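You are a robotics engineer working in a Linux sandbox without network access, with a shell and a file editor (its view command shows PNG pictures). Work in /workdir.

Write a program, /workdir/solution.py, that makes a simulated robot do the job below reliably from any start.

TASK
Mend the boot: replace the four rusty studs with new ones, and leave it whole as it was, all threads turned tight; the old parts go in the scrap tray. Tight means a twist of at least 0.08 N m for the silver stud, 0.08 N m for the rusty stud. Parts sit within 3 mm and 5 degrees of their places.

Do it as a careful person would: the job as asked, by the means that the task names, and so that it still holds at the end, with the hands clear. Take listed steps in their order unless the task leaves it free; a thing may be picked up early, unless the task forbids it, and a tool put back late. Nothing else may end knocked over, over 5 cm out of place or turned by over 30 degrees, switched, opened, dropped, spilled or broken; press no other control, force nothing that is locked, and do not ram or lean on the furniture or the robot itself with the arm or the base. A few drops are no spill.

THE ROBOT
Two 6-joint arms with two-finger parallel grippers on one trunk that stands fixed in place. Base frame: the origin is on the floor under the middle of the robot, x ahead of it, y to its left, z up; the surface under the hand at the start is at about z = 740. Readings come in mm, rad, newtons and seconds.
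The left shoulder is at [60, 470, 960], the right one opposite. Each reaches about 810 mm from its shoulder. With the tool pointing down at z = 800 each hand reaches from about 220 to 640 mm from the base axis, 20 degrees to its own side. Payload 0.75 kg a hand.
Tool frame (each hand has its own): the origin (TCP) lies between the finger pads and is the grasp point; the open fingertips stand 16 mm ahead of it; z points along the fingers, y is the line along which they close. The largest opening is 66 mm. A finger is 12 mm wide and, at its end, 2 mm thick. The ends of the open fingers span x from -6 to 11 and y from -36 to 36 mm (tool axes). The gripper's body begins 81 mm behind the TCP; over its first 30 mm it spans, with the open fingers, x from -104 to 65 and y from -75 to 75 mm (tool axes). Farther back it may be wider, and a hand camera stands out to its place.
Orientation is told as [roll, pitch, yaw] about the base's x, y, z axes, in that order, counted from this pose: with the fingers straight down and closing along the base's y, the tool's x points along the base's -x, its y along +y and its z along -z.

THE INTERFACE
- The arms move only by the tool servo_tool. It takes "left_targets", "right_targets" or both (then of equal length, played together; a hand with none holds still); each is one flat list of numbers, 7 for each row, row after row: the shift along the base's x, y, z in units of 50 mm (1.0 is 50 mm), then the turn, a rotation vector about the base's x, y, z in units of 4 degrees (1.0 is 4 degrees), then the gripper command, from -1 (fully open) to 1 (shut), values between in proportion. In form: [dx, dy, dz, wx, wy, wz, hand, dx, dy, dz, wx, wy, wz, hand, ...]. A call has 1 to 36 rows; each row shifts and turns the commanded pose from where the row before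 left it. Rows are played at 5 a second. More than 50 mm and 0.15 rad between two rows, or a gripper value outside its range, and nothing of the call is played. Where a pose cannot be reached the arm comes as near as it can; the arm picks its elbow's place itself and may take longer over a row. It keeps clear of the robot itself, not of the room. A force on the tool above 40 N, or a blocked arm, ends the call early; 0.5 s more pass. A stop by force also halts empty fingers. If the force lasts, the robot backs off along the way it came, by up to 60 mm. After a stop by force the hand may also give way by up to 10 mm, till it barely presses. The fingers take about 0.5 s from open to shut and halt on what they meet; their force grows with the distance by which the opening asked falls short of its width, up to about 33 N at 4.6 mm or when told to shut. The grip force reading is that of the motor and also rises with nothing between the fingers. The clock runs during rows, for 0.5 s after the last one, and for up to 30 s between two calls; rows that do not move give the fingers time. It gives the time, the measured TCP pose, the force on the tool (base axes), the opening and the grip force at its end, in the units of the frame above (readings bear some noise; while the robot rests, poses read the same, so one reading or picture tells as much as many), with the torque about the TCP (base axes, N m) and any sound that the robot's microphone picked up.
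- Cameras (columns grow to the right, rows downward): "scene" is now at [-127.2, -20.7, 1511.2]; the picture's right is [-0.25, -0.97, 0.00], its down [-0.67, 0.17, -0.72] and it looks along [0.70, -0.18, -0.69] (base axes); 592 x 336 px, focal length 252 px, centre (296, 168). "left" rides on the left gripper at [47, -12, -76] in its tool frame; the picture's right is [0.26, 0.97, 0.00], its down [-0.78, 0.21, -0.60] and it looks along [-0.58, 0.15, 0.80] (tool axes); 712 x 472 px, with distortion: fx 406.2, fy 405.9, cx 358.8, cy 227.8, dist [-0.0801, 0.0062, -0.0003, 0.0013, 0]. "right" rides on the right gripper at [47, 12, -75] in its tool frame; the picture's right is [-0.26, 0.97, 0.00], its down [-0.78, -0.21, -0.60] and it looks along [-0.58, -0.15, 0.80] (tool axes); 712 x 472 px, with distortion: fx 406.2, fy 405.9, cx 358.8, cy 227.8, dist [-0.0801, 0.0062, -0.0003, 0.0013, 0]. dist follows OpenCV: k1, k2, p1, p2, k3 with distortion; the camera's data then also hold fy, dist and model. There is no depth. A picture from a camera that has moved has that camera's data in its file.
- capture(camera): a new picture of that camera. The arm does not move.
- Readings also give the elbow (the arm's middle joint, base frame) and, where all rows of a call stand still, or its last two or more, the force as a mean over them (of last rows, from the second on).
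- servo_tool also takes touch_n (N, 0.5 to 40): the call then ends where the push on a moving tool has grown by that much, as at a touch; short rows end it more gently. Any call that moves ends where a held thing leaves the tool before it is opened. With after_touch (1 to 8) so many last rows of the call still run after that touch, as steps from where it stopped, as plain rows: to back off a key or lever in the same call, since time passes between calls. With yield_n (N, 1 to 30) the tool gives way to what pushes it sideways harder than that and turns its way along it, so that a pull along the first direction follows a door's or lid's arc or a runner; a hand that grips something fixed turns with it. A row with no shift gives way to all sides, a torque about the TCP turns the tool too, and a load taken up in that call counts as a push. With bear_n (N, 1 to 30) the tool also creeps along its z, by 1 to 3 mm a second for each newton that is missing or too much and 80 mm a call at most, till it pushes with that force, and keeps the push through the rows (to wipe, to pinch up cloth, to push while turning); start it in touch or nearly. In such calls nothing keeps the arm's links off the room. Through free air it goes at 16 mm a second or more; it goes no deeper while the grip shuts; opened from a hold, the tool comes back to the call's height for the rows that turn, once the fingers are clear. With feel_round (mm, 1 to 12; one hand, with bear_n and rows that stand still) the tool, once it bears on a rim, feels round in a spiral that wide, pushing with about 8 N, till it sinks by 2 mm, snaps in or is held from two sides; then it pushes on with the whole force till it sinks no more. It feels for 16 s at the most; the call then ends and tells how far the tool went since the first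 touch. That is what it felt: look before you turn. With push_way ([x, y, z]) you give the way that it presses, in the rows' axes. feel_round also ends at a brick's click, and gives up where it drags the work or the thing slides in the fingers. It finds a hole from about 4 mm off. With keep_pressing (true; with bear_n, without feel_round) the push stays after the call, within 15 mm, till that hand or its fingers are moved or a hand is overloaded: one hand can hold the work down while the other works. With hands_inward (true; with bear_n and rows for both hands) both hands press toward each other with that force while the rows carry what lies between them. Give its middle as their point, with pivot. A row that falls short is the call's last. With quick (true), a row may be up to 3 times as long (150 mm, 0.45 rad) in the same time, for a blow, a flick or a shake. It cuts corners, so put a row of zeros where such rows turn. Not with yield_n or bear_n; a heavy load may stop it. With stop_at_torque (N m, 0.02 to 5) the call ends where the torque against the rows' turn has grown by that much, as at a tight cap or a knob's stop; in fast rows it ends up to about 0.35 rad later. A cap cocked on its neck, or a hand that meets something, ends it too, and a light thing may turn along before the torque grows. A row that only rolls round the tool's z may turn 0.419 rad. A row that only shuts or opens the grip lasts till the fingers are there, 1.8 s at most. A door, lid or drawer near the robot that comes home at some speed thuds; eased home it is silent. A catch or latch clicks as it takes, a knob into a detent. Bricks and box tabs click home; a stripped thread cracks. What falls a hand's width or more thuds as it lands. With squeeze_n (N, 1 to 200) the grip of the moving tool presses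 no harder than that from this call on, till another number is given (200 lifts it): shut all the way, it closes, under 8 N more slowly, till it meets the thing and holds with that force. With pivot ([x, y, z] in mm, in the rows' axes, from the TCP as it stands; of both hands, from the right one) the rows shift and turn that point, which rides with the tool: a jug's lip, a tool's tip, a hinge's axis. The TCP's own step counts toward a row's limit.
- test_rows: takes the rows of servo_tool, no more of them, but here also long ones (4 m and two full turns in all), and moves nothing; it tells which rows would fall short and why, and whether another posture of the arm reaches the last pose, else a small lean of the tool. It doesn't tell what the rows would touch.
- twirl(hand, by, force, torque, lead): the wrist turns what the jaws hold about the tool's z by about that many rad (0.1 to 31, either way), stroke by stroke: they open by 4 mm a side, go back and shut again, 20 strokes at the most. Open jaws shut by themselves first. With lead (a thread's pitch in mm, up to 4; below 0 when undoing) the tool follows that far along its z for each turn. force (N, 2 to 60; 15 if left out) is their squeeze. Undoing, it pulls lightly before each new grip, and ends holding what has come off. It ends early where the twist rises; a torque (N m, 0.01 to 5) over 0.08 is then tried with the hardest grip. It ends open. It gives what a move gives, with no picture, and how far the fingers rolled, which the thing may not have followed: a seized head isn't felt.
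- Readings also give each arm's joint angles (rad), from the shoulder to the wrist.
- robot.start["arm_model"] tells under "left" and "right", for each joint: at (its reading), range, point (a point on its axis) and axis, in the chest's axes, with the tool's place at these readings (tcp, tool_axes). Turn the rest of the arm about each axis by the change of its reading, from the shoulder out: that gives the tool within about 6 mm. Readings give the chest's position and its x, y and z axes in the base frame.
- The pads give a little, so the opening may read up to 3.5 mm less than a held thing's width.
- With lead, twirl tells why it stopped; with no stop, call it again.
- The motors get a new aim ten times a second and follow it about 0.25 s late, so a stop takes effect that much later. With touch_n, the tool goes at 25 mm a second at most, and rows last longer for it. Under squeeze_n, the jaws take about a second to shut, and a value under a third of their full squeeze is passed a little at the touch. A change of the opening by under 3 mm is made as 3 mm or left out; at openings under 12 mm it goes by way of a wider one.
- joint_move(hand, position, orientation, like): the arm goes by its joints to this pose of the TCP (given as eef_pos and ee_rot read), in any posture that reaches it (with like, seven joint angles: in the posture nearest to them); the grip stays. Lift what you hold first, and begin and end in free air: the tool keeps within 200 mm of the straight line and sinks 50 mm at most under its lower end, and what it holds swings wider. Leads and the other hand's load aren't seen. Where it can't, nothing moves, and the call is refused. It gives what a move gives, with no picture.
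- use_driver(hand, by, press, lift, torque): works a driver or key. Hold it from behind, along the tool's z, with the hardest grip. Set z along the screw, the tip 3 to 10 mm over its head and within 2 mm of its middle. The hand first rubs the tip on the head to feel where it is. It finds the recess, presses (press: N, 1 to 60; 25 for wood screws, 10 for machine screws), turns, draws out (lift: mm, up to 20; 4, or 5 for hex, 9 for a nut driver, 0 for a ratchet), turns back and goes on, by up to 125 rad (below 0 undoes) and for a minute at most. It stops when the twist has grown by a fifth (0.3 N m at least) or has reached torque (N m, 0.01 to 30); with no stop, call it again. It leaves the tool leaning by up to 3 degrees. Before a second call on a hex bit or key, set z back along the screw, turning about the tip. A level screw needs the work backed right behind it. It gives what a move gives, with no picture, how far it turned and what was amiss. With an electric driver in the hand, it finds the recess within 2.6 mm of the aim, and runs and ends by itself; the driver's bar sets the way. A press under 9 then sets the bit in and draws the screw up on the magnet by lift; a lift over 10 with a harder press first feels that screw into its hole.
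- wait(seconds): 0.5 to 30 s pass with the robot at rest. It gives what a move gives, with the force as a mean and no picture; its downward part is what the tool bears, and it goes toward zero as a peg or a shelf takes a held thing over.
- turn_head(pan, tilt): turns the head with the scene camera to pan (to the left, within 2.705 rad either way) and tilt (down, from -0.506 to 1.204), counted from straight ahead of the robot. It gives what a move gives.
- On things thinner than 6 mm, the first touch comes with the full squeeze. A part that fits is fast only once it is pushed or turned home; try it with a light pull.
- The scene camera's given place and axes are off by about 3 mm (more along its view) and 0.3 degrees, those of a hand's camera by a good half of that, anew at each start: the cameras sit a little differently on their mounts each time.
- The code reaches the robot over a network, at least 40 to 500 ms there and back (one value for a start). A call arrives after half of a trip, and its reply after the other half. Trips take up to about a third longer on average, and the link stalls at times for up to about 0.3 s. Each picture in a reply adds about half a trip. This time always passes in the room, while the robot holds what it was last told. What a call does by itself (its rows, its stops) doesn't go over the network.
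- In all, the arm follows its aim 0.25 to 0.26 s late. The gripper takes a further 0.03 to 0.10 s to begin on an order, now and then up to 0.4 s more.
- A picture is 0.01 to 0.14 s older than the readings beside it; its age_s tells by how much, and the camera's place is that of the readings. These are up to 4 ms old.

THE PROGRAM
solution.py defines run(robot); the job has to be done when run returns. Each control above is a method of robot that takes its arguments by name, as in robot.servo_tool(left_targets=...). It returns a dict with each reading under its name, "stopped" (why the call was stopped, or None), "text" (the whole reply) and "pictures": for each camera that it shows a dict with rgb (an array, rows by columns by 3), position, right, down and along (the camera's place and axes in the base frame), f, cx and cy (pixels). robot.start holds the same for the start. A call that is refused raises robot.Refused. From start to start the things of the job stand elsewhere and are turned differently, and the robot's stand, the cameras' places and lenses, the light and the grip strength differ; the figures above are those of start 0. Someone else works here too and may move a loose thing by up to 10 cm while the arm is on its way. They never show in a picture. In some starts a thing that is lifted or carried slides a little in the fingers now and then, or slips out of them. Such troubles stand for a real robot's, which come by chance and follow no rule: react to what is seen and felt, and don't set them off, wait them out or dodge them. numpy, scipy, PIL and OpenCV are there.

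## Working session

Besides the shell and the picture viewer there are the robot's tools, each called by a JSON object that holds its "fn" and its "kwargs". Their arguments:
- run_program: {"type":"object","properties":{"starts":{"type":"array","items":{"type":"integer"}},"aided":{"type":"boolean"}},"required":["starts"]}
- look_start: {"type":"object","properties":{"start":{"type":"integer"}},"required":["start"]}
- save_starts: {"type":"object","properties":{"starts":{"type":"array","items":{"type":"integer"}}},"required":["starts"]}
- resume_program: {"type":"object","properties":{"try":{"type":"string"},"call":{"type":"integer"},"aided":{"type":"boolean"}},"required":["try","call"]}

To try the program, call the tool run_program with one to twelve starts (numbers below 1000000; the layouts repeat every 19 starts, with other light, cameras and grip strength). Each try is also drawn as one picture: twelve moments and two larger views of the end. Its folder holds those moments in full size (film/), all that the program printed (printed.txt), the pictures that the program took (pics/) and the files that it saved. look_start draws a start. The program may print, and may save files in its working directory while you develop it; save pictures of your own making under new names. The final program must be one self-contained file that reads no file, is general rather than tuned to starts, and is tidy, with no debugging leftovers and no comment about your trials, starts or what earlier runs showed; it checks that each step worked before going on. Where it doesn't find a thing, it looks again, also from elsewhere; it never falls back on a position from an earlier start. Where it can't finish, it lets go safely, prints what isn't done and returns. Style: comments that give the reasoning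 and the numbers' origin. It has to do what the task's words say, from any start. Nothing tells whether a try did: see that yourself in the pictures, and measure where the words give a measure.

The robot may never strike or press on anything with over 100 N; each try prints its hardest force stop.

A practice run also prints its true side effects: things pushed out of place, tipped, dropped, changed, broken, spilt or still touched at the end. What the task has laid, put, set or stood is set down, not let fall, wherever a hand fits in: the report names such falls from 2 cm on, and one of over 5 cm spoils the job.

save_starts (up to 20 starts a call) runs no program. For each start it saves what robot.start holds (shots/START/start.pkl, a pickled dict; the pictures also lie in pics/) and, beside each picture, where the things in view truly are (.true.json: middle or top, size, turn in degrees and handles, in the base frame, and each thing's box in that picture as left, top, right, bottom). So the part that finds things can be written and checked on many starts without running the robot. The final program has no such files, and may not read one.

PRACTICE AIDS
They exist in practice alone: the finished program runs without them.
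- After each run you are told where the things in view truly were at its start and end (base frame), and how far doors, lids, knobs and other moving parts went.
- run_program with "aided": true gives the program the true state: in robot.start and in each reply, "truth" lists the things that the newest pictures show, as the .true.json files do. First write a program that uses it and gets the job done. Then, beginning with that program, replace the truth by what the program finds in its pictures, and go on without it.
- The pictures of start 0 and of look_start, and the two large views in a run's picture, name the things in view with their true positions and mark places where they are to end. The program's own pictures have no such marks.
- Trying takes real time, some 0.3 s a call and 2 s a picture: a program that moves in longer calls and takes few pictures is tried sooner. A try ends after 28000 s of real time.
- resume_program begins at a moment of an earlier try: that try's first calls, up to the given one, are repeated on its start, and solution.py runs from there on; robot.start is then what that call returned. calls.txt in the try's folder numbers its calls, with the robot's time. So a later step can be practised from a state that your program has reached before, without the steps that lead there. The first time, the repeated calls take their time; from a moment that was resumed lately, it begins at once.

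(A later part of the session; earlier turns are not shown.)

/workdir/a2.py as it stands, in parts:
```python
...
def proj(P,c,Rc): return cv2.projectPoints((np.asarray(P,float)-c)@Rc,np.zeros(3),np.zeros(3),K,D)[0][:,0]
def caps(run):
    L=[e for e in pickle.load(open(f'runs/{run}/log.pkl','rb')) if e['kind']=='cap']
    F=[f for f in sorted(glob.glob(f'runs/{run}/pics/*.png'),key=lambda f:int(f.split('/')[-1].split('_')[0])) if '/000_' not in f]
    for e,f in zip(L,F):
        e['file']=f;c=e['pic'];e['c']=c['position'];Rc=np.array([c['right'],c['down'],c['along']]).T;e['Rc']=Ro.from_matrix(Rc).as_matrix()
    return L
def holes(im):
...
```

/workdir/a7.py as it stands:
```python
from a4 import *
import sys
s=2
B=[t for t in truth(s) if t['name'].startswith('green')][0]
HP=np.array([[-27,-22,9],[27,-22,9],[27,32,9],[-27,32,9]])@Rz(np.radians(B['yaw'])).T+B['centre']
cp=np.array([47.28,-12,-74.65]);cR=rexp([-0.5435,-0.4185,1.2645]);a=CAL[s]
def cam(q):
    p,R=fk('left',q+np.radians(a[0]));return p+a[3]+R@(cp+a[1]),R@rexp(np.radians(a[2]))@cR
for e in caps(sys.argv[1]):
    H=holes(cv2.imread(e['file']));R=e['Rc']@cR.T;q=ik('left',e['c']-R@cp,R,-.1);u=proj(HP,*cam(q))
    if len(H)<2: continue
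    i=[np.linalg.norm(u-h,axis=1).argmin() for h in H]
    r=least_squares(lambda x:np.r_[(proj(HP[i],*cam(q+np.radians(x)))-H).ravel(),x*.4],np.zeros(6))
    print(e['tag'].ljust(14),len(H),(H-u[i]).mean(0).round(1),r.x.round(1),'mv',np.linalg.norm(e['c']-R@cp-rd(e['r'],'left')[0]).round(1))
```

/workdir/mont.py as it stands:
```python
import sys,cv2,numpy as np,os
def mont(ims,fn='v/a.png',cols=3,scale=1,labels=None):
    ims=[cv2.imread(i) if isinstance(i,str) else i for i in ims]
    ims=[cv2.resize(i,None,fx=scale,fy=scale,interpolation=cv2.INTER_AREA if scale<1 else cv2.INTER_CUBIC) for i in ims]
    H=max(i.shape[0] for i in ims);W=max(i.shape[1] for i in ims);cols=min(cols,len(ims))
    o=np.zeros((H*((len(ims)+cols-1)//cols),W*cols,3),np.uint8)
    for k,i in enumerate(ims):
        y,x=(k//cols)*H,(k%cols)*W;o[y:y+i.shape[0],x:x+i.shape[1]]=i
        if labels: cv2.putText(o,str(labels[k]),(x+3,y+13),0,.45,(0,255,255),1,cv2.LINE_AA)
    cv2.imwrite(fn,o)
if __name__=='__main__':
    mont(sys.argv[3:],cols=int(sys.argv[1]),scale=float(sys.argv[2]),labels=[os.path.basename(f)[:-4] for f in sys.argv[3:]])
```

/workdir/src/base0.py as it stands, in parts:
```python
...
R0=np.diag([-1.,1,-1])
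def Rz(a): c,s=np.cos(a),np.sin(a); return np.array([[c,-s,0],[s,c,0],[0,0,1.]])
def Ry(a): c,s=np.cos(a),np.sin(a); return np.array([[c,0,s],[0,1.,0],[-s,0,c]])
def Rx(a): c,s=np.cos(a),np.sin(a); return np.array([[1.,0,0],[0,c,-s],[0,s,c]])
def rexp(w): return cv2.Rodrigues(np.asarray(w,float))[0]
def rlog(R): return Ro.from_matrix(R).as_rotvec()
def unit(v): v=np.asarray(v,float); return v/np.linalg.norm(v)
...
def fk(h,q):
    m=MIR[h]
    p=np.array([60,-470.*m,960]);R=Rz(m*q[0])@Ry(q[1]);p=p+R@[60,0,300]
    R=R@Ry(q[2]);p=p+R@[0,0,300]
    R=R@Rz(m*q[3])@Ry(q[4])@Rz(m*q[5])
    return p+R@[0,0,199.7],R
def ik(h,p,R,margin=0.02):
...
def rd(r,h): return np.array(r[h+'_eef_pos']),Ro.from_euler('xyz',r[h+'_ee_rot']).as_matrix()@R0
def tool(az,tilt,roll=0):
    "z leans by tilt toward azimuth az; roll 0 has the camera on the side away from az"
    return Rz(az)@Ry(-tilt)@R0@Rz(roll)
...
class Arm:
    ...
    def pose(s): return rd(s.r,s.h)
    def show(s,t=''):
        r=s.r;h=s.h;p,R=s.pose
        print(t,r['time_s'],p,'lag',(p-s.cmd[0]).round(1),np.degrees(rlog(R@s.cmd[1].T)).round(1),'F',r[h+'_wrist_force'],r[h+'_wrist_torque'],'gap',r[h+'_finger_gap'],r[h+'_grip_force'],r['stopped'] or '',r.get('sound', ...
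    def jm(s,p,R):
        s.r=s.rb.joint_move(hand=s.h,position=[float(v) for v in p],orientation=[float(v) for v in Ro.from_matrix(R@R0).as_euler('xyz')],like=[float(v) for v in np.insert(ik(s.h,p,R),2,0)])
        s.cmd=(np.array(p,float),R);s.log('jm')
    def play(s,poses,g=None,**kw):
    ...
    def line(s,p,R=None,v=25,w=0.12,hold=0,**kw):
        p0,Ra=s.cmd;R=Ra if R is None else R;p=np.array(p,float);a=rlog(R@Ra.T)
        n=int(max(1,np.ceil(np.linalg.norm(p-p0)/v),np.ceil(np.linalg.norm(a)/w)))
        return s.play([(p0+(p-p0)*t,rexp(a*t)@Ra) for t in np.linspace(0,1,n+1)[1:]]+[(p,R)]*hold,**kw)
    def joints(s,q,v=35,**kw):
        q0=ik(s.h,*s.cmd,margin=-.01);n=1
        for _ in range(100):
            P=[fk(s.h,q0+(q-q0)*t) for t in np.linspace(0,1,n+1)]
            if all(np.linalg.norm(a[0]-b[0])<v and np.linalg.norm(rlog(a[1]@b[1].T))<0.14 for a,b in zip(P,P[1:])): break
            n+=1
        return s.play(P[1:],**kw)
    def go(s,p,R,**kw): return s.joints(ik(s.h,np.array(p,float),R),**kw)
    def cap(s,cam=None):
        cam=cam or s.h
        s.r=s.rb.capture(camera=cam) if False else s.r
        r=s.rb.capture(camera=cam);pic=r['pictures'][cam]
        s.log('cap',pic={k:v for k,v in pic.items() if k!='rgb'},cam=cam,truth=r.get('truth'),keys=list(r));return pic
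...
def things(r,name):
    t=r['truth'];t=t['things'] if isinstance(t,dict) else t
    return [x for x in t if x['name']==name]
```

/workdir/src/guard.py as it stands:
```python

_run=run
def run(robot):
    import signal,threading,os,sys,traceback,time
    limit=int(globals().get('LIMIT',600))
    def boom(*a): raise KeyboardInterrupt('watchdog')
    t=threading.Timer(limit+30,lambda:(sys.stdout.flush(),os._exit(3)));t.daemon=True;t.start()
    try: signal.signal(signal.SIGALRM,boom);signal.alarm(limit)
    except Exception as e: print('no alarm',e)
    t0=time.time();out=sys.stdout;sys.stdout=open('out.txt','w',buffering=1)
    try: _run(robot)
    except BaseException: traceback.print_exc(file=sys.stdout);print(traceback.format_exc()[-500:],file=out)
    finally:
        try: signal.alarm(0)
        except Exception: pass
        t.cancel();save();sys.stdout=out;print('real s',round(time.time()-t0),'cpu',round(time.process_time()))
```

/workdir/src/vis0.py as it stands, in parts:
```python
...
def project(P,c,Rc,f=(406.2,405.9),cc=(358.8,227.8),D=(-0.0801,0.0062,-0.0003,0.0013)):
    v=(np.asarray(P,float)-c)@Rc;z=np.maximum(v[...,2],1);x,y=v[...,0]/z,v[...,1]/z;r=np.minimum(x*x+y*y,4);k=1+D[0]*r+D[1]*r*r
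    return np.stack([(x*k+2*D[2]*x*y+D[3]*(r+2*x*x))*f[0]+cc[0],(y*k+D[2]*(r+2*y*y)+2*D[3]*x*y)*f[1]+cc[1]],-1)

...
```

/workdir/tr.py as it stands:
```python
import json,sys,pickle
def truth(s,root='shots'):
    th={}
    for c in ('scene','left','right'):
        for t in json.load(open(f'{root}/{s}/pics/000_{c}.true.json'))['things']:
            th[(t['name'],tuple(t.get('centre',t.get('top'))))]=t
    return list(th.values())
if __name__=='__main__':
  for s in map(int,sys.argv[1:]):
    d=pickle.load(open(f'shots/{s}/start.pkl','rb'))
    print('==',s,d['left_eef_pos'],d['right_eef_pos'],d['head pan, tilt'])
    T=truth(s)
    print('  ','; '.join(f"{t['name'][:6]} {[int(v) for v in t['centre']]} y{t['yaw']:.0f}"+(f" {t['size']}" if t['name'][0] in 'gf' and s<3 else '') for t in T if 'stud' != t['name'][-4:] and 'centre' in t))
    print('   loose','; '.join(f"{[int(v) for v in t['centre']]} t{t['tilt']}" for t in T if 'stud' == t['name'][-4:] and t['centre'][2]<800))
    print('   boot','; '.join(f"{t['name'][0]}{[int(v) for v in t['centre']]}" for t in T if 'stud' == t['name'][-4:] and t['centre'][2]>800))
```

{"fn": "run_program", "kwargs": {"starts": [2], "aided": true}}

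```text
start 2: the program ran to its end; ended at 115 s after 88 calls; force stops 0; side effects: none; picture: runs/008_start2/film.png
truly, at the start (base frame, mm): football boot middle [493.0, -245.0, 803.0], turned -151.0 degrees; silver stud middle [469.0, 101.0, 758.0], turned -170.0 degrees; silver stud middle [456.0, 149.0, 751.0], turned 76.0 degrees; silver stud middle [463.0, -230.0, 871.0], turned -151.0 degrees; silver stud middle [647.0, 200.0, 750.0], turned 123.0 degrees; silver stud middle [523.0, 66.0, 750.0], turned -95.0 degrees; silver stud middle [448.0, -303.0, 871.0], turned -151.0 degrees; rusty stud middle [560.0, -182.0, 871.0], turned -151.0 degrees; rusty stud middle [582.0, -223.0, 871.0], turned -151.0 degrees; rusty stud middle [490.0, -279.0, 871.0], turned -151.0 degrees; rusty stud middle [420.0, -252.0, 871.0], turned -151.0 degrees; scrap top [532.0, -24.0, 744.0], turned -81.0 degrees; scrap tray middle [532.0, -24.0, 755.0], turned -81.0 degrees; green stud block middle [535.0, 160.0, 749.0], turned -90.0 degrees
truly, at the end (base frame, mm): football boot middle [493.0, -245.0, 803.0], turned -151.0 degrees; silver stud middle [469.0, 101.0, 758.0], turned -170.0 degrees; silver stud middle [456.0, 149.0, 751.0], turned 76.0 degrees; silver stud middle [463.0, -230.0, 871.0], turned -151.0 degrees; silver stud middle [647.0, 200.0, 750.0], turned 123.0 degrees; silver stud middle [523.0, 66.0, 750.0], turned -95.0 degrees; silver stud middle [448.0, -303.0, 871.0], turned -151.0 degrees; rusty stud middle [582.0, -223.0, 871.0], turned -151.0 degrees; rusty stud middle [490.0, -279.0, 871.0], turned -151.0 degrees; rusty stud middle [420.0, -252.0, 871.0], turned -151.0 degrees; scrap top [532.0, -24.0, 744.0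], turned -81.0 degrees; green stud block middle [535.0, 160.0, 749.0], turned -90.0 degrees; scrap tray middle [532.0, -24.0, 755.0], turned -81.0 degrees
real s 78 cpu 1
```

```bash
cd /workdir; timeout 200 python3 a7.py $(ls runs | tail -1)
```

```text
slow           4 [0.  0.5] [-0.  -0.   0.   0.1  0.  -0. ] mv 0.2
fast from in   4 [-0.8  1.2] [-0.1 -0.1  0.1  0.1  0.  -0. ] mv 0.9
again          4 [-0.5  0.5] [-0.1 -0.   0.   0.1  0.  -0. ] mv 1.2
wait           4 [-0.5  0.5] [-0.1 -0.   0.   0.1  0.  -0. ] mv 0.3
fast from out  4 [-0.2 -2.4] [-0.1 -0.  -0.1  0.1  0.1 -0.1] mv 1.2
again          4 [-0.4 -0.5] [-0.1 -0.  -0.   0.1  0.  -0. ] mv 1.6
wait           4 [-0.4 -0.5] [-0.1 -0.  -0.   0.1  0.  -0. ] mv 0.3
fast from l    4 [-0.6 -0.2] [-0.  -0.1  0.   0.1  0.1 -0. ] mv 0.2
again          4 [-0.6 -0.2] [-0.  -0.1  0.   0.1  0.1 -0. ] mv 0.2
wait           4 [-0.6 -0.2] [-0.  -0.1  0.   0.1  0.1 -0. ] mv 0.3
fast from r    4 [-0.3 -1.8] [-0.1 -0.  -0.1  0.1  0.1 -0. ] mv 1.0
again          4 [-0.1 -0.4] [-0.1 -0.  -0.   0.1  0.1 -0.1] mv 1.3
wait           4 [-0.2 -0.4] [-0.1 -0.  -0.   0.1  0.  -0.1] mv 0.2
0.3 0 0        4 [-0.  -0.5] [-0.1 -0.  -0.1  0.2  0.2 -0.2] mv 0.6
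0.1 0 0        4 [-0.4 -0.2] [-0. -0.  0.  0.  0.  0.] mv 0.3
0 0 0          4 [-0.5 -0. ] [-0.1 -0.   0.   0.1  0.  -0. ] mv 0.3
-0.1 0 0       4 [-0.5  0.1] [-0.1  0.  -0.1  0.1  0.1 -0.1] mv 0.2
-0.2 0 0       4 [-0.7  0.5] [ 0.   0.  -0.1 -0.   0.2  0. ] mv 0.2
-0.2 0 0       4 [-0.7  0.5] [ 0.   0.  -0.1 -0.   0.2  0. ] mv 0.2
0 0 0          4 [-0.3 -0.1] [-0.  -0.  -0.   0.1  0.1  0. ] mv 0.2
0 0.3 0        4 [0.2 0.9] [-0.1  0.1 -0.1  0.1 -0.  -0.1] mv 0.1
0 0 0          4 [-0.9 -0.3] [-0.1 -0.  -0.   0.   0.1  0. ] mv 0.3
0 -0.3 0       4 [-0.6  0.1] [-0.1 -0.   0.1  0.1  0.  -0.1] mv 0.5
0 0 0          4 [-0.6  0. ] [-0.  -0.  -0.   0.   0.2  0. ] mv 0.3
0.3 0 -1.4     4 [ 0.2 -0.1] [-0.  0. -0.  0.  0.  0.] mv 0.4
0.1 0 -1.4     4 [-0.1 -0.2] [-0.   0.  -0.1  0.1  0.1 -0.1] mv 0.1
0 0 -1.4       4 [-1.2 -0.4] [-0.1 -0.2  0.1  0.4  0.1 -0.1] mv 0.3
0 0 -1.4       4 [-1.2 -0.4] [-0.1 -0.2  0.1  0.4  0.1 -0.1] mv 0.3
0 0.3 -1.4     4 [  7.9 -12.5] [-1.2  0.1 -0.3 -0.  -0.3 -0.5] mv 0.6
0 0 -1.4       4 [-0.6 -1.3] [-0.1 -0.2  0.   0.3  0.1 -0.2] mv 0.2
0 -0.3 -1.4    2 [-0.9 -1.9] [-0.1  0.   0.  -0.1  0.1 -0. ] mv 0.2
0 0 -1.4       4 [-1.1 -0.5] [-0.1 -0.1  0.1  0.3  0.1 -0.2] mv 0.2
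0.3 0 1.0      4 [-0.5  0.6] [-0.1  0.  -0.   0.1  0.1 -0.2] mv 0.4
0.1 0 1.0      4 [-0.8  0.9] [-0.1  0.1 -0.2  0.1  0.2 -0.2] mv 0.3
0 0 1.0        4 [-0.4  0.9] [-0.  -0.1 -0.  -0.2  0.3  0.1] mv 0.2
-0.1 0 1.0     4 [-0.4  1.2] [-0.2 -0.   0.1  0.1  0.  -0.2] mv 0.1
-0.2 0 1.0     3 [1.  2.1] [-0.1 -0.1  0.2  0.1  0.1 -0.1] mv 0.3
-0.2 0 1.0     3 [1.  2.1] [-0.1 -0.1  0.2  0.1  0.1 -0.1] mv 0.3
0 0 1.0        4 [-0.9  0.5] [-0.  -0.2  0.  -0.1  0.2  0.1] mv 0.1
0 0.3 1.0      4 [-0.7  0.5] [-0.2  0.  -0.1  0.3 -0.  -0.2] mv 0.4
0 0 1.0        4 [0.2 0.9] [-0.  -0.2  0.1 -0.1  0.2  0. ] mv 0.4
0 -0.3 1.0     4 [-0.3  1.2] [-0.1  0.  -0.   0.   0.1 -0.2] mv 0.1
0 0 1.0        4 [-0.8 -0. ] [-0.  -0.2 -0.1 -0.1  0.3  0.1] mv 0.3
```

```bash
cd /workdir; cat > a8.py <<'E'
import sys;sys.argv=['','none']
exec(open('a7.py').read().split('for e in caps')[0])
G=np.array([[-50,-45,9],[50,-45,9],[50,55,9],[-50,55,9]])@Rz(np.radians(B['yaw'])).T+B['centre']
E=[e for e in caps('007_start2') if e['file'][-12:-9] in('028','030','045','056') and e['h']=='left']+[e for e in caps('008_start2') if e['tag']in('0 0.3 -1.4',)]
o=[]
for e in E:
    im=cv2.imread(e['file']);H=holes(im);R=e['Rc']@cR.T;q=ik('left',e['c']-R@cp,R,-.1);u=proj(HP,*cam(q));i=[np.linalg.norm(u-h,axis=1).argmin() for h in H]
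    print(q,e['r']['left_joint angles'],'cmd',ik('left',*e['cmd']),'age',e['pic']['age_s'],e['r']['chest position'],e['r']['left_wrist_force'],e['r']['left_eef_pos'])
    for j in [[0],[1],[2],[3],[4],[5],[0,4],[3,4],[0,1],[0,2]]:
        def f(x):
            d=np.zeros(6);d[j]=x;return (proj(HP[i],*cam(q+np.radians(d)))-H).ravel()
        r=least_squares(f,np.zeros(len(j)));print(j,r.x.round(1),np.sqrt(np.mean(r.fun**2)).round(2),end=' | ')
    r=least_squares(lambda x:(proj(HP[i]-x,*cam(q))-H).ravel(),np.zeros(3));print('shift',r.x,np.sqrt(np.mean(r.fun**2)).round(2))
    cv2.polylines(im,[proj(G,*cam(q)).round().astype(int)],True,(255,0,255));o.append(im)
mont(o,scale=.6)
E
python3 a8.py
```

```text
[ 0.52  1.04  0.51  0.03  1.83 -0.83] [0.517, 1.04, 0.0, 0.517, 0.031, 1.826, -0.829] cmd [ 0.52  1.04  0.49  0.03  1.84 -0.83] age 0.093 [-0.3, -0.1, 959.9] [-9.4, 5.8, 0.0] [527.8, 197.3, 870.8]
[0] [-0.8] 3.09 | [1] [-0.1] 11.56 | [2] [-0.3] 11.33 | [3] [-1.5] 3.85 | [4] [-0.6] 10.78 | [5] [6.1] 4.98 | [0, 4] [-0.8 -0.4] 0.41 | [3, 4] [-1.4 -0.5] 0.99 | [0, 1] [-0.9 -0.3] 0.58 | [0, 2] [-0.8 -0.3] 0.27 | shift [6.18 6.06 1.28] 0.39
[ 0.51  0.66  1.31  0.02  1.19 -0.94] [0.513, 0.661, 0.0, 1.295, 0.021, 1.19, -0.941] cmd [ 0.52  0.62  1.3   0.02  1.18 -0.94] age 0.108 [-0.3, -0.1, 959.9] [7.6, -3.0, -1.5] [500.7, 217.1, 847.6]
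[0] [-0.1] 6.55 | [1] [0.5] 0.86 | [2] [0.5] 1.0 | [3] [-0.3] 6.31 | [4] [0.9] 1.9 | [5] [-0.9] 6.41 | [0, 4] [-0.1  0.9] 0.31 | [3, 4] [-0.3  0.9] 0.35 | [0, 1] [0.  0.5] 0.81 | [0, 2] [-0.1  0.5] 0.14 | shift [-2.52  2.11 -3.35] 0.26
[ 0.47  0.94  0.62 -0.    1.73 -1.44] [0.473, 0.942, 0.0, 0.618, -0.005, 1.731, -1.436] cmd [ 0.47  0.94  0.59 -0.01  1.75 -1.44] age 0.087 [-0.3, -0.1, 959.9] [-9.7, 5.2, -1.3] [548.1, 221.3, 894.0]
[0] [-0.2] 1.6 | [1] [0.3] 1.54 | [2] [0.2] 2.2 | [3] [-0.4] 1.36 | [4] [0.2] 2.65 | [5] [0.3] 2.86 | [0, 4] [-0.2  0.2] 0.15 | [3, 4] [-0.4  0.2] 0.29 | [0, 1] [-0.1  0.2] 0.46 | [0, 2] [-0.2  0.2] 0.24 | shift [ 0.06  2.62 -0.06] 0.22
[ 0.37  1.02  0.57  0.23  1.51 -2.79] [0.37, 1.021, 0.0, 0.578, 0.232, 1.511, -2.787] cmd [ 0.37  1.02  0.55  0.24  1.52 -2.79] age 0.113 [-0.3, -0.1, 959.9] [-10.4, 3.5, 0.5] [596.1, 212.6, 863.0]
[0] [-0.7] 0.24 | [1] [0.9] 2.97 | [2] [0.6] 6.54 | [3] [-1.1] 1.09 | [4] [-0.1] 7.64 | [5] [-2.3] 6.42 | [0, 4] [-0.7  0. ] 0.22 | [3, 4] [-1.1 -0.1] 0.71 | [0, 1] [-0.7  0. ] 0.24 | [0, 2] [-0.7  0. ] 0.22 | shift [4.03 6.14 0.04] 0.27
[ 0.85  1.21  0.36 -0.28  1.67  1.66] [0.852, 1.208, 0.0, 0.363, -0.281, 1.669, 1.656] cmd [ 0.85  1.19  0.36 -0.29  1.66  1.66] age 0.084 [-0.3, -0.1, 959.9] [-6.0, 6.7, 0.1] [484.6, 68.5, 819.7]
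[0] [-1.2] 4.59 | [1] [-1.] 3.0 | [2] [-1.4] 5.61 | [3] [-1.6] 2.92 | [4] [-0.3] 10.57 | [5] [-2.6] 9.22 | [0, 4] [-1.3 -0.7] 0.59 | [3, 4] [-1.6 -0.3] 1.88 | [0, 1] [-0.4 -0.8] 2.7 | [0, 2] [-0.9 -0.8] 1.05 | shift [9.2  7.99 0.46] 0.62
```

View /workdir/v/a.png

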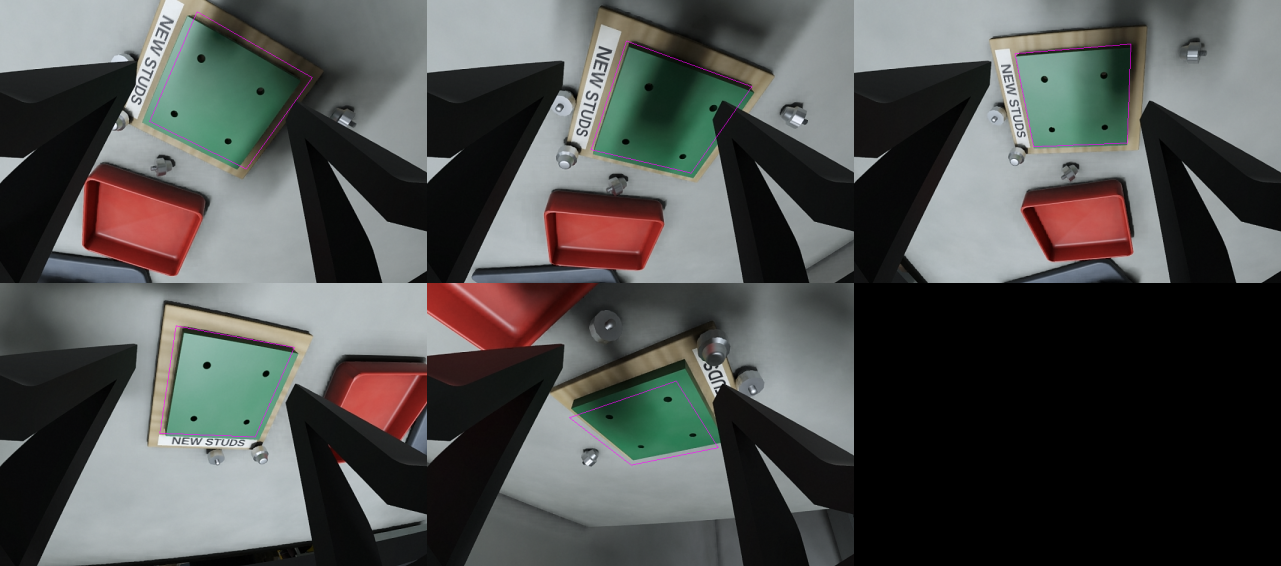

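```bash
cd /workdir; cat > src/e3.py <<'E'
def run(robot):
    h='left';A=Arm(robot,h);c=np.array(things(robot.start,'green stud block')[0]['centre'])+[5,0,9]
    cp=np.array([47.3,-12,-74.6]);cz=unit([-.66,.17,.75]);rng=np.random.default_rng(3)
    A.jm(A.pose[0],R0);az=np.arctan2(c[1]-470,c[0]-60)
    def slow(q):
        q0=ik(h,*A.cmd,margin=-.01);n=int(np.abs((q-q0)*[1,1,1,.6,.6,.5]).max()/.05)+3
        A.play([fk(h,q0+(q-q0)*t) for t in np.linspace(0,1,n+1)[1:]]+[fk(h,q)]*3)
    Q=[]
    for _ in range(20000):
        R=Rz(az)@Rx(rng.uniform(-.3,.3))@Ry(-rng.uniform(-.3,.7))@R0@Rz(rng.uniform(-2.5,2.5));p=c-R@(cp+cz*rng.uniform(200,280));q=ik(h,p,R)
        if q is None or p[2]<835 or q[4]<.4: continue
        if q[2]<.8 or len(Q)%3==0: Q.append(q)
        if len(Q)==36: break
    q=A.q
    for _ in range(len(Q)):
        i=np.argmin([np.abs(x-q).max() for x in Q]);q=Q.pop(i);A.joints(q,v=25);A.line(*A.cmd,hold=3);A.cap()
E
cat src/base0.py src/e3.py src/guard.py > solution.py
cat > a9.py <<'E'
from a2 import *
import sys
cp=np.array([47.28,-12,-74.65]);cR=rexp([-0.5435,-0.4185,1.2645])
def load(s,runs):
  B=[t for t in truth(s) if t['name'].startswith('green')][0];E=[]
  HP=np.array([[-27,-22,9],[27,-22,9],[27,32,9],[-27,32,9]])@Rz(np.radians(B['yaw'])).T+B['centre']
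  for run in runs:
   for e in caps(run):
    if e['h']!='left': continue
    H=holes(cv2.imread(e['file']))
    if len(H)!=4: continue
    u=cv2.undistortPoints(H[:,None],K,D)[:,0];d=np.c_[u,np.ones(4)]@e['Rc'].T
    P=e['c']+d*((758-e['c'][2])/d[:,2:]);l=(P-B['centre'])@Rz(np.radians(B['yaw']));m=l.mean(0)
    e['H']=H[np.argsort(np.arctan2(l[:,1]-m[1],l[:,0]-m[0]))];e['HP']=HP
    R=e['Rc']@cR.T;e['p']=e['c']-R@cp;e['R']=R;e['q']=ik('left',e['p'],R,-.1)
    if e['q'] is None: continue
    x=least_squares(lambda x:(proj(HP,e['p']+x[:3]+rexp(x[3:])@R@cp,rexp(x[3:])@e['Rc'])-e['H']).ravel(),np.zeros(6)).x;e['err']=x;E.append(e)
  return E
if __name__=='__main__':
 for s in (2,8,1):
  E=load(s,[r.split('/')[1] for r in sorted(glob.glob(f'runs/00[79]_start{s}'))]);pickle.dump(E,open(f'cal{s}.pkl','wb'))
  sg=np.array([.1]*6+[2]*3+[.004]*3+[20]*3)
  def res(y):
    x=y*sg;o=[]
    for e in E:
        p,R=fk('left',e['q']+x[:6]);p=p+x[12:]
        o.append((proj(e['HP'],p+R@(cp+x[6:9]),R@rexp(x[9:12])@cR)-e['H']).ravel())
    return np.r_[np.concatenate(o),y*.7]
  r=least_squares(res,np.zeros(15));r=least_squares(res,r.x,loss='cauchy');x=r.x*sg;print(s,np.degrees(x[:6]),x[6:9],x[12:]);f=r.fun[:-15].reshape(-1,4,2).mean(1)
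  print(' n',len(E),'median px',np.median(np.linalg.norm(f,axis=1)))
  for e,d in sorted(zip(E,f),key=lambda k:k[0]['q'][2]):
    if np.linalg.norm(d)>2 or (s==2 and e['q'][2]<.8): print(e['file'][-12:-9],e['q'],d.round(1),e['p'].round(),e['err'][:3].round(1),np.degrees(e['err'][3:]).round(1))
E
```

```text
(no output)
```

{"fn": "run_program", "kwargs": {"starts": [2,8,1], "aided": true}}

```text
start 2: the program ran to its end; ended at 110 s after 109 calls; force stops 0; side effects: none; picture: runs/009_start2/film.png
truly, at the start (base frame, mm): football boot middle [493.0, -245.0, 803.0], turned -151.0 degrees; silver stud middle [469.0, 101.0, 758.0], turned -170.0 degrees; silver stud middle [456.0, 149.0, 751.0], turned 76.0 degrees; silver stud middle [463.0, -230.0, 871.0], turned -151.0 degrees; silver stud middle [647.0, 200.0, 750.0], turned 123.0 degrees; silver stud middle [523.0, 66.0, 750.0], turned -95.0 degrees; silver stud middle [448.0, -303.0, 871.0], turned -151.0 degrees; rusty stud middle [560.0, -182.0, 871.0], turned -151.0 degrees; rusty stud middle [582.0, -223.0, 871.0], turned -151.0 degrees; rusty stud middle [490.0, -279.0, 871.0], turned -151.0 degrees; rusty stud middle [420.0, -252.0, 871.0], turned -151.0 degrees; scrap top [532.0, -24.0, 744.0], turned -81.0 degrees; scrap tray middle [532.0, -24.0, 755.0], turned -81.0 degrees; green stud block middle [535.0, 160.0, 749.0], turned -90.0 degrees
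truly, at the end (base frame, mm): football boot middle [493.0, -245.0, 803.0], turned -151.0 degrees; silver stud middle [469.0, 101.0, 758.0], turned -170.0 degrees; silver stud middle [456.0, 149.0, 751.0], turned 76.0 degrees; silver stud middle [463.0, -230.0, 871.0], turned -151.0 degrees; silver stud middle [523.0, 66.0, 750.0], turned -95.0 degrees; silver stud middle [448.0, -303.0, 871.0], turned -151.0 degrees; rusty stud middle [582.0, -223.0, 871.0], turned -151.0 degrees; rusty stud middle [490.0, -279.0, 871.0], turned -151.0 degrees; rusty stud middle [420.0, -252.0, 871.0], turned -151.0 degrees; scrap top [532.0, -24.0, 744.0], turned -81.0 degrees; green stud block middle [535.0, 160.0, 749.0], turned -90.0 degrees; scrap tray middle [532.0, -24.0, 755.0], turned -81.0 degrees
real s 91 cpu 1

start 8: the program ran to its end; ended at 110 s after 109 calls; force stops 0; side effects: none; picture: runs/009_start8/film.png
truly, at the start (base frame, mm): football boot middle [474.0, -282.0, 803.0], turned 180.0 degrees; silver stud middle [659.0, 64.0, 749.0], turned 116.0 degrees; silver stud middle [662.0, 165.0, 749.0], turned -95.0 degrees; silver stud middle [457.0, -254.0, 871.0], turned 180.0 degrees; silver stud middle [571.0, 29.0, 750.0], turned 133.0 degrees; silver stud middle [409.0, 112.0, 749.0], turned -139.0 degrees; silver stud middle [408.0, -310.0, 871.0], turned 180.0 degrees; rusty stud middle [564.0, -259.0, 871.0], turned 180.0 degrees; rusty stud middle [563.0, -305.0, 871.0], turned 180.0 degrees; rusty stud middle [456.0, -310.0, 871.0], turned 180.0 degrees; rusty stud middle [408.0, -252.0, 871.0], turned 180.0 degrees; scrap top [571.0, -71.0, 744.0], turned 114.0 degrees; green stud block middle [535.0, 110.0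, 749.0], turned -90.0 degrees; scrap tray middle [571.0, -71.0, 755.0], turned 114.0 degrees
truly, at the end (base frame, mm): football boot middle [474.0, -282.0, 803.0], turned 180.0 degrees; silver stud middle [659.0, 64.0, 749.0], turned 116.0 degrees; silver stud middle [662.0, 165.0, 749.0], turned -95.0 degrees; silver stud middle [457.0, -254.0, 871.0], turned 180.0 degrees; silver stud middle [571.0, 29.0, 750.0], turned 133.0 degrees; silver stud middle [409.0, 112.0, 749.0], turned -139.0 degrees; silver stud middle [408.0, -310.0, 871.0], turned 180.0 degrees; rusty stud middle [564.0, -259.0, 871.0], turned 180.0 degrees; rusty stud middle [563.0, -305.0, 871.0], turned 180.0 degrees; rusty stud middle [456.0, -310.0, 871.0], turned 180.0 degrees; rusty stud middle [408.0, -252.0, 871.0], turned 180.0 degrees; scrap top [571.0, -71.0, 744.0], turned 114.0 degrees; green stud block middle [535.0, 110.0, 749.0], turned -90.0 degrees; scrap tray middle [571.0, -71.0, 755.0], turned 114.0 degrees
real s 94 cpu 1

start 1: the program ran to its end; ended at 113 s after 109 calls; force stops 0; side effects: none; picture: runs/009_start1/film.png
truly, at the start (base frame, mm): football boot middle [505.0, -266.0, 803.0], turned -174.0 degrees; silver stud middle [502.0, 97.0, 758.0], turned -85.0 degrees; silver stud middle [651.0, 152.0, 749.0], turned -73.0 degrees; silver stud middle [484.0, -240.0, 871.0], turned -174.0 degrees; silver stud middle [443.0, -302.0, 871.0], turned -174.0 degrees; rusty stud middle [591.0, -233.0, 871.0], turned -174.0 degrees; rusty stud middle [597.0, -279.0, 871.0], turned -174.0 degrees; rusty stud middle [491.0, -296.0, 871.0], turned -174.0 degrees; rusty stud middle [436.0, -245.0, 871.0], turned -174.0 degrees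; scrap top [527.0, -72.0, 744.0], turned 17.0 degrees; scrap tray middle [527.0, -72.0, 755.0], turned 17.0 degrees; green stud block middle [535.0, 160.0, 749.0], turned -90.0 degrees
truly, at the end (base frame, mm): football boot middle [505.0, -266.0, 803.0], turned -174.0 degrees; silver stud middle [502.0, 97.0, 758.0], turned -85.0 degrees; silver stud middle [651.0, 152.0, 749.0], turned -73.0 degrees; silver stud middle [484.0, -240.0, 871.0], turned -174.0 degrees; silver stud middle [577.0, 302.0, 750.0], turned -116.0 degrees; silver stud middle [491.0, 260.0, 750.0], turned -49.0 degrees; silver stud middle [443.0, -302.0, 871.0], turned -174.0 degrees; rusty stud middle [591.0, -233.0, 871.0], turned -174.0 degrees; rusty stud middle [597.0, -279.0, 871.0], turned -174.0 degrees; rusty stud middle [491.0, -296.0, 871.0], turned -174.0 degrees; rusty stud middle [436.0, -245.0, 871.0], turned -174.0 degrees; scrap top [527.0, -72.0, 744.0], turned 17.0 degrees; green stud block middle [535.0, 160.0, 749.0], turned -90.0 degrees; scrap tray middle [527.0, -72.0, 755.0], turned 17.0 degrees
real s 96 cpu 1
```

```bash
cd /workdir; timeout 300 python3 a9.py
```

```text
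2 [ 0.52  0.03 -0.29 -1.85 -3.6  -0.37] [-1.29 -0.43 -1.41] [-14.61  -1.06  -1.25]
 n 44 median px 0.5899765737828484
015 [0.68 1.1  0.37 0.12 1.93 0.86] [ 7.6 23.4] [466. 111. 877.] [10.  -0.1 -1.2] [-1.1 -3.8  0.7]
043 [ 0.79  1.06  0.49 -0.18  1.37  2.42] [-3.9  1.2] [533.  44. 870.] [-2.7 -8.1  5.5] [-1.3 -3.6 -1.5]
046 [ 0.76  1.12  0.51 -0.29  1.35  2.65] [-2.5 -0.4] [555.  76. 834.] [-3.7 -9.6  5. ] [-1.2 -3.4 -2.1]
050 [ 0.78  1.11  0.53 -0.31  1.32  2.69] [ 0.7 -0.1] [551.  70. 830.] [ -5.7 -11.    5.1] [-1.3 -3.4 -2.3]
039 [ 0.8   1.05  0.53 -0.16  1.36  2.29] [-0.4  0. ] [521.  42. 858.] [ -4.7 -10.2   4.6] [-1.3 -3.6 -1.6]
011 [0.7  0.99 0.59 0.1  1.86 0.77] [1.8 0.3] [449. 115. 880.] [-3.4 -8.2 -3.3] [-0.8 -3.9 -0.7]
110 [ 0.36  1.05  0.63  0.08  1.44 -2.27] [ 0.4 -2.9] [607. 246. 825.] [-0.5 -3.4  1. ] [ 0.3 -4.2 -0.8]
022 [0.68 0.94 0.64 0.22 1.57 1.44] [-0.4  0.9] [479.  73. 892.] [-2.  -8.   0.1] [-0.9 -3.7 -0.2]
089 [ 0.46  1.02  0.66 -0.12  1.5  -1.95] [-0.4  1. ] [588. 237. 834.] [-2.1 -7.3  1.8] [-0.  -4.  -1.8]
092 [ 0.43  1.02  0.67 -0.07  1.49 -1.98] [-0.4  0.7] [589. 240. 830.] [-2.1 -6.7  1.3] [ 0.  -4.1 -1.6]
008 [ 0.89  0.98  0.68 -0.19  1.81  0.83] [ 0.4 -0.3] [413.  90. 864.] [ -3.8 -10.3  -1.7] [-1.8 -3.3 -1.8]
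124 [ 0.25  1.01  0.71  0.21  1.57 -1.85] [-1.6 -0.3] [584. 291. 829.] [-2.6 -3.2 -2.2] [ 0.9 -4.2 -0.5]
113 [ 0.24  0.98  0.74  0.24  1.34 -2.48] [-0.5  0.9] [629. 283. 840.] [-2.5 -3.1  1.1] [ 1.  -4.1 -0.4]
117 [ 0.32  0.98  0.74  0.22  1.3  -2.56] [-0.   0.5] [619. 238. 836.] [-2.7 -4.4  1. ] [ 0.6 -4.2 -0.5]
029 [0.57 0.95 0.76 0.28 1.3  1.81] [-0.1  0. ] [537.  98. 855.] [-1.6 -6.9  0.3] [ 0.1 -3.6 -0.3]
067 [ 0.81  0.95  0.78 -0.17  1.28  1.99] [-0.1 -0.9] [496.  53. 845.] [ -5.4 -11.3   4.7] [-1.8 -3.6 -2.1]
8 [-1.05 -0.1  -0.01  2.72  1.54  0.35] [-0.3   0.91 -1.07] [ 3.75 -0.27  0.87]
 n 46 median px 0.3822481859008102
1 [ 1.8   0.47 -0.4  -5.41 -0.27 -3.3 ] [-1.75 -1.82 -2.35] [-0.92 -2.36  0.13]
 n 24 median px 0.35409034950628826
```

```bash
cd /workdir
cat > src/e4.py <<'E'
def run(robot):
    L=Arm(robot,'left');R=Arm(robot,'right')
    L.jm(L.pose[0],R0);R.jm(R.pose[0],R0)
    L.go([330,330,900],tool(0,-.3),);R.go([330,-330,1000],tool(0,0));R.go([300,-50,900],tool(.6,0)@Rz(-.4))
    for g in(-1,-.3,.2,.45,.7,1):
        for A in(L,R): A.line(*A.cmd,g=g,hold=3);A.show(g);A.cap()
    for A in(L,R): A.line(*A.cmd,g=.1 if A is L else -1,hold=3)
    R.go([330,-190,930],tool(1.2,.75))
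    for a in(0,-.8,-1.57,1.57):
        L.go([400,60,850],tool(a-.3,0));L.line(*L.cmd,hold=2);L.show(a);R.cap()
E
cat src/base0.py src/e4.py src/guard.py > solution.py
```

```text
(no output)
```

{"fn": "run_program", "kwargs": {"starts": [0]}}

```text
start 0: the program ran to its end; ended at 62 s after 44 calls; force stops 0; side effects: none; picture: runs/010_start0/film.png
truly, at the start (base frame, mm): football boot middle [573.0, -343.0, 803.0], turned -172.0 degrees; silver stud middle [702.0, 125.0, 750.0], turned 106.0 degrees; silver stud middle [522.0, 102.0, 758.0], turned -76.0 degrees; silver stud middle [551.0, -318.0, 871.0], turned -172.0 degrees; silver stud middle [696.0, 189.0, 750.0], turned 131.0 degrees; silver stud middle [511.0, -381.0, 871.0], turned -172.0 degrees; rusty stud middle [658.0, -308.0, 871.0], turned -172.0 degrees; rusty stud middle [664.0, -353.0, 871.0], turned -172.0 degrees; rusty stud middle [559.0, -373.0, 871.0], turned -172.0 degrees; rusty stud middle [503.0, -323.0, 871.0], turned -172.0 degrees; scrap top [595.0, -50.0, 744.0], turned -31.0 degrees; scrap tray middle [595.0, -50.0, 755.0], turned -31.0 degrees; green stud block middle [585.0, 160.0, 749.0], turned -90.0 degrees
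truly, at the end (base frame, mm): football boot middle [573.0, -343.0, 803.0], turned -172.0 degrees; silver stud middle [702.0, 125.0, 750.0], turned 106.0 degrees; silver stud middle [522.0, 102.0, 758.0], turned -76.0 degrees; silver stud middle [519.0, 201.0, 758.0], turned 7.0 degrees; silver stud middle [696.0, 189.0, 750.0], turned 131.0 degrees; scrap top [595.0, -50.0, 744.0], turned -31.0 degrees; green stud block middle [585.0, 160.0, 749.0], turned -90.0 degrees; scrap tray middle [595.0, -50.0, 755.0], turned -31.0 degrees
real s 47 cpu 1
```

```bash
cd /workdir; d=runs/$(ls runs | tail -1); cat $d/out.txt | sed 's/lag.*gap/gap/'; python3 mont.py 3 0.8 $(ls $d/pics/*right.png | sed -n '2p;5p;8,11p')
```

```text
-1 11.4 [327.  332.7 893.4] gap 66.0 0.0  
-1 13.4 [296.  -54.6 893.3] gap 66.0 0.0  
-0.3 15.6 [326.7 332.7 893.5] gap 43.0 0.1  
-0.3 17.8 [297.7 -52.7 893.9] gap 43.0 0.1  
0.2 20.0 [326.3 332.7 893.6] gap 26.0 0.0  
0.2 22.2 [297.4 -52.5 893.9] gap 26.0 0.1  
0.45 24.4 [326.7 333.2 893.6] gap 18.0 0.0  
0.45 26.4 [297.1 -52.5 893.6] gap 18.0 0.1  
0.7 28.6 [326.6 333.1 893.6] gap 10.0 0.1  
0.7 30.8 [297.6 -52.7 893.6] gap 10.0 0.1  
1 33.0 [326.6 333.2 893.6] gap 0.0 25.8  
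1 35.5 [297.3 -52.5 893.6] gap 0.0 25.5  
0 46.4 [396.   62.1 841.5] gap 30.0 0.0  
-0.8 50.2 [396.7  61.8 842.4] gap 30.0 0.1  
-1.57 54.0 [397.   61.5 841.9] gap 30.0 0.0  
1.57 61.2 [397.1  61.7 841.9] gap 30.0 0.1  
```

View /workdir/v/a.png

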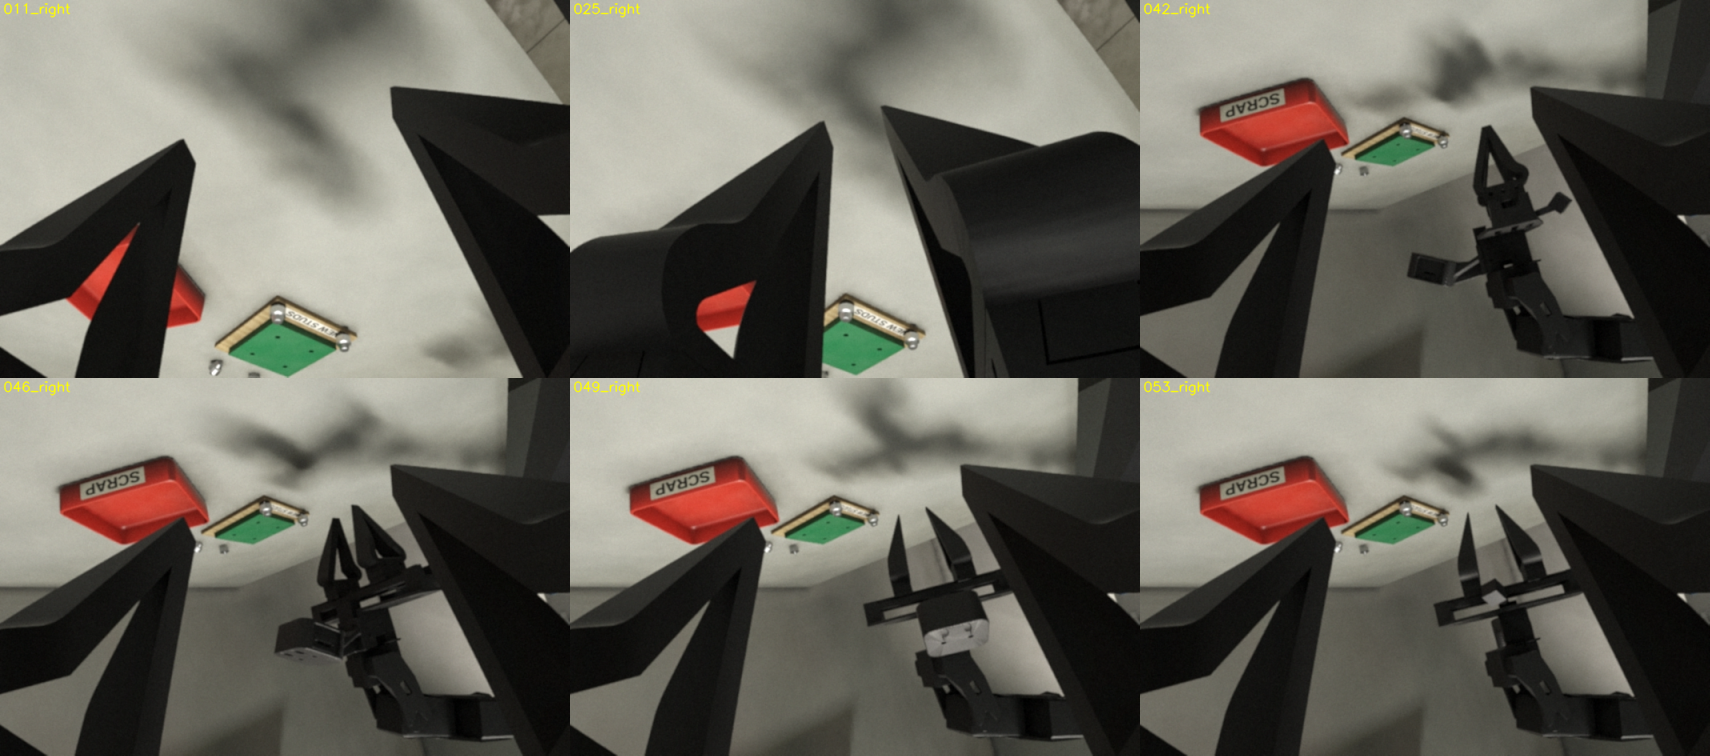

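```bash
cd /workdir; cat > a10.py <<'E'
from a2 import *
exec(open('src/vis0.py').read())
E=caps('010_start0');o=[]
M={}
for h in('left','right'):
    X=[]
    for s in range(39):
        d=pickle.load(open(f'shots/{s}/start.pkl','rb'));p,R=rd(d,h);c=d['pictures'][h];X.append(np.r_[R.T@(c['position']-p),rlog(R.T@np.array([c['right'],c['down'],c['along']]).T)])
    M[h]=np.mean(X,0);print(h,M[h].round(4).tolist(),np.std(X,0))
# mean picture over starts -> nominal mount
for h,sy in(('right',-1),('left',1)):
    im=np.mean([cv2.imread(f'shots/{s}/pics/000_{h}.png') for s in range(39)],0);im=(255*(im/255)**.5).astype(np.uint8)
    X,Z=np.meshgrid(np.arange(-40,40,.2),np.arange(-70,30,.2))
    r=cv2.remap(im,project(np.stack([X,0*X+33*sy,Z],-1),M[h][:3],rexp(M[h][3:])).astype(np.float32),None,cv2.INTER_LINEAR);r[::50,::3]=(255,0,255);r[::3,::50]=(255,0,255);o.append(r)
for i,(x,y) in((12,(470,215)),(14,(455,250))):
    im=cv2.imread(E[i]['file']);o.append(cv2.resize((255*(im[y-100:y+100,x-130:x+100]/255)**.55).astype(np.uint8),None,fx=2.5,fy=2.5,interpolation=cv2.INTER_CUBIC))
cv2.imwrite('v/a.png',np.hstack(o))
E
python3 a10.py
```

```text
left [47.2952, -11.9862, -74.7006, -0.5441, -0.4186, 1.2642] [0.15 0.16 0.16 0.   0.   0.  ]
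right [47.1451, 13.3511, -76.7419, -0.4487, -0.5822, 1.7591] [0.14 0.18 0.14 0.   0.   0.  ]
```

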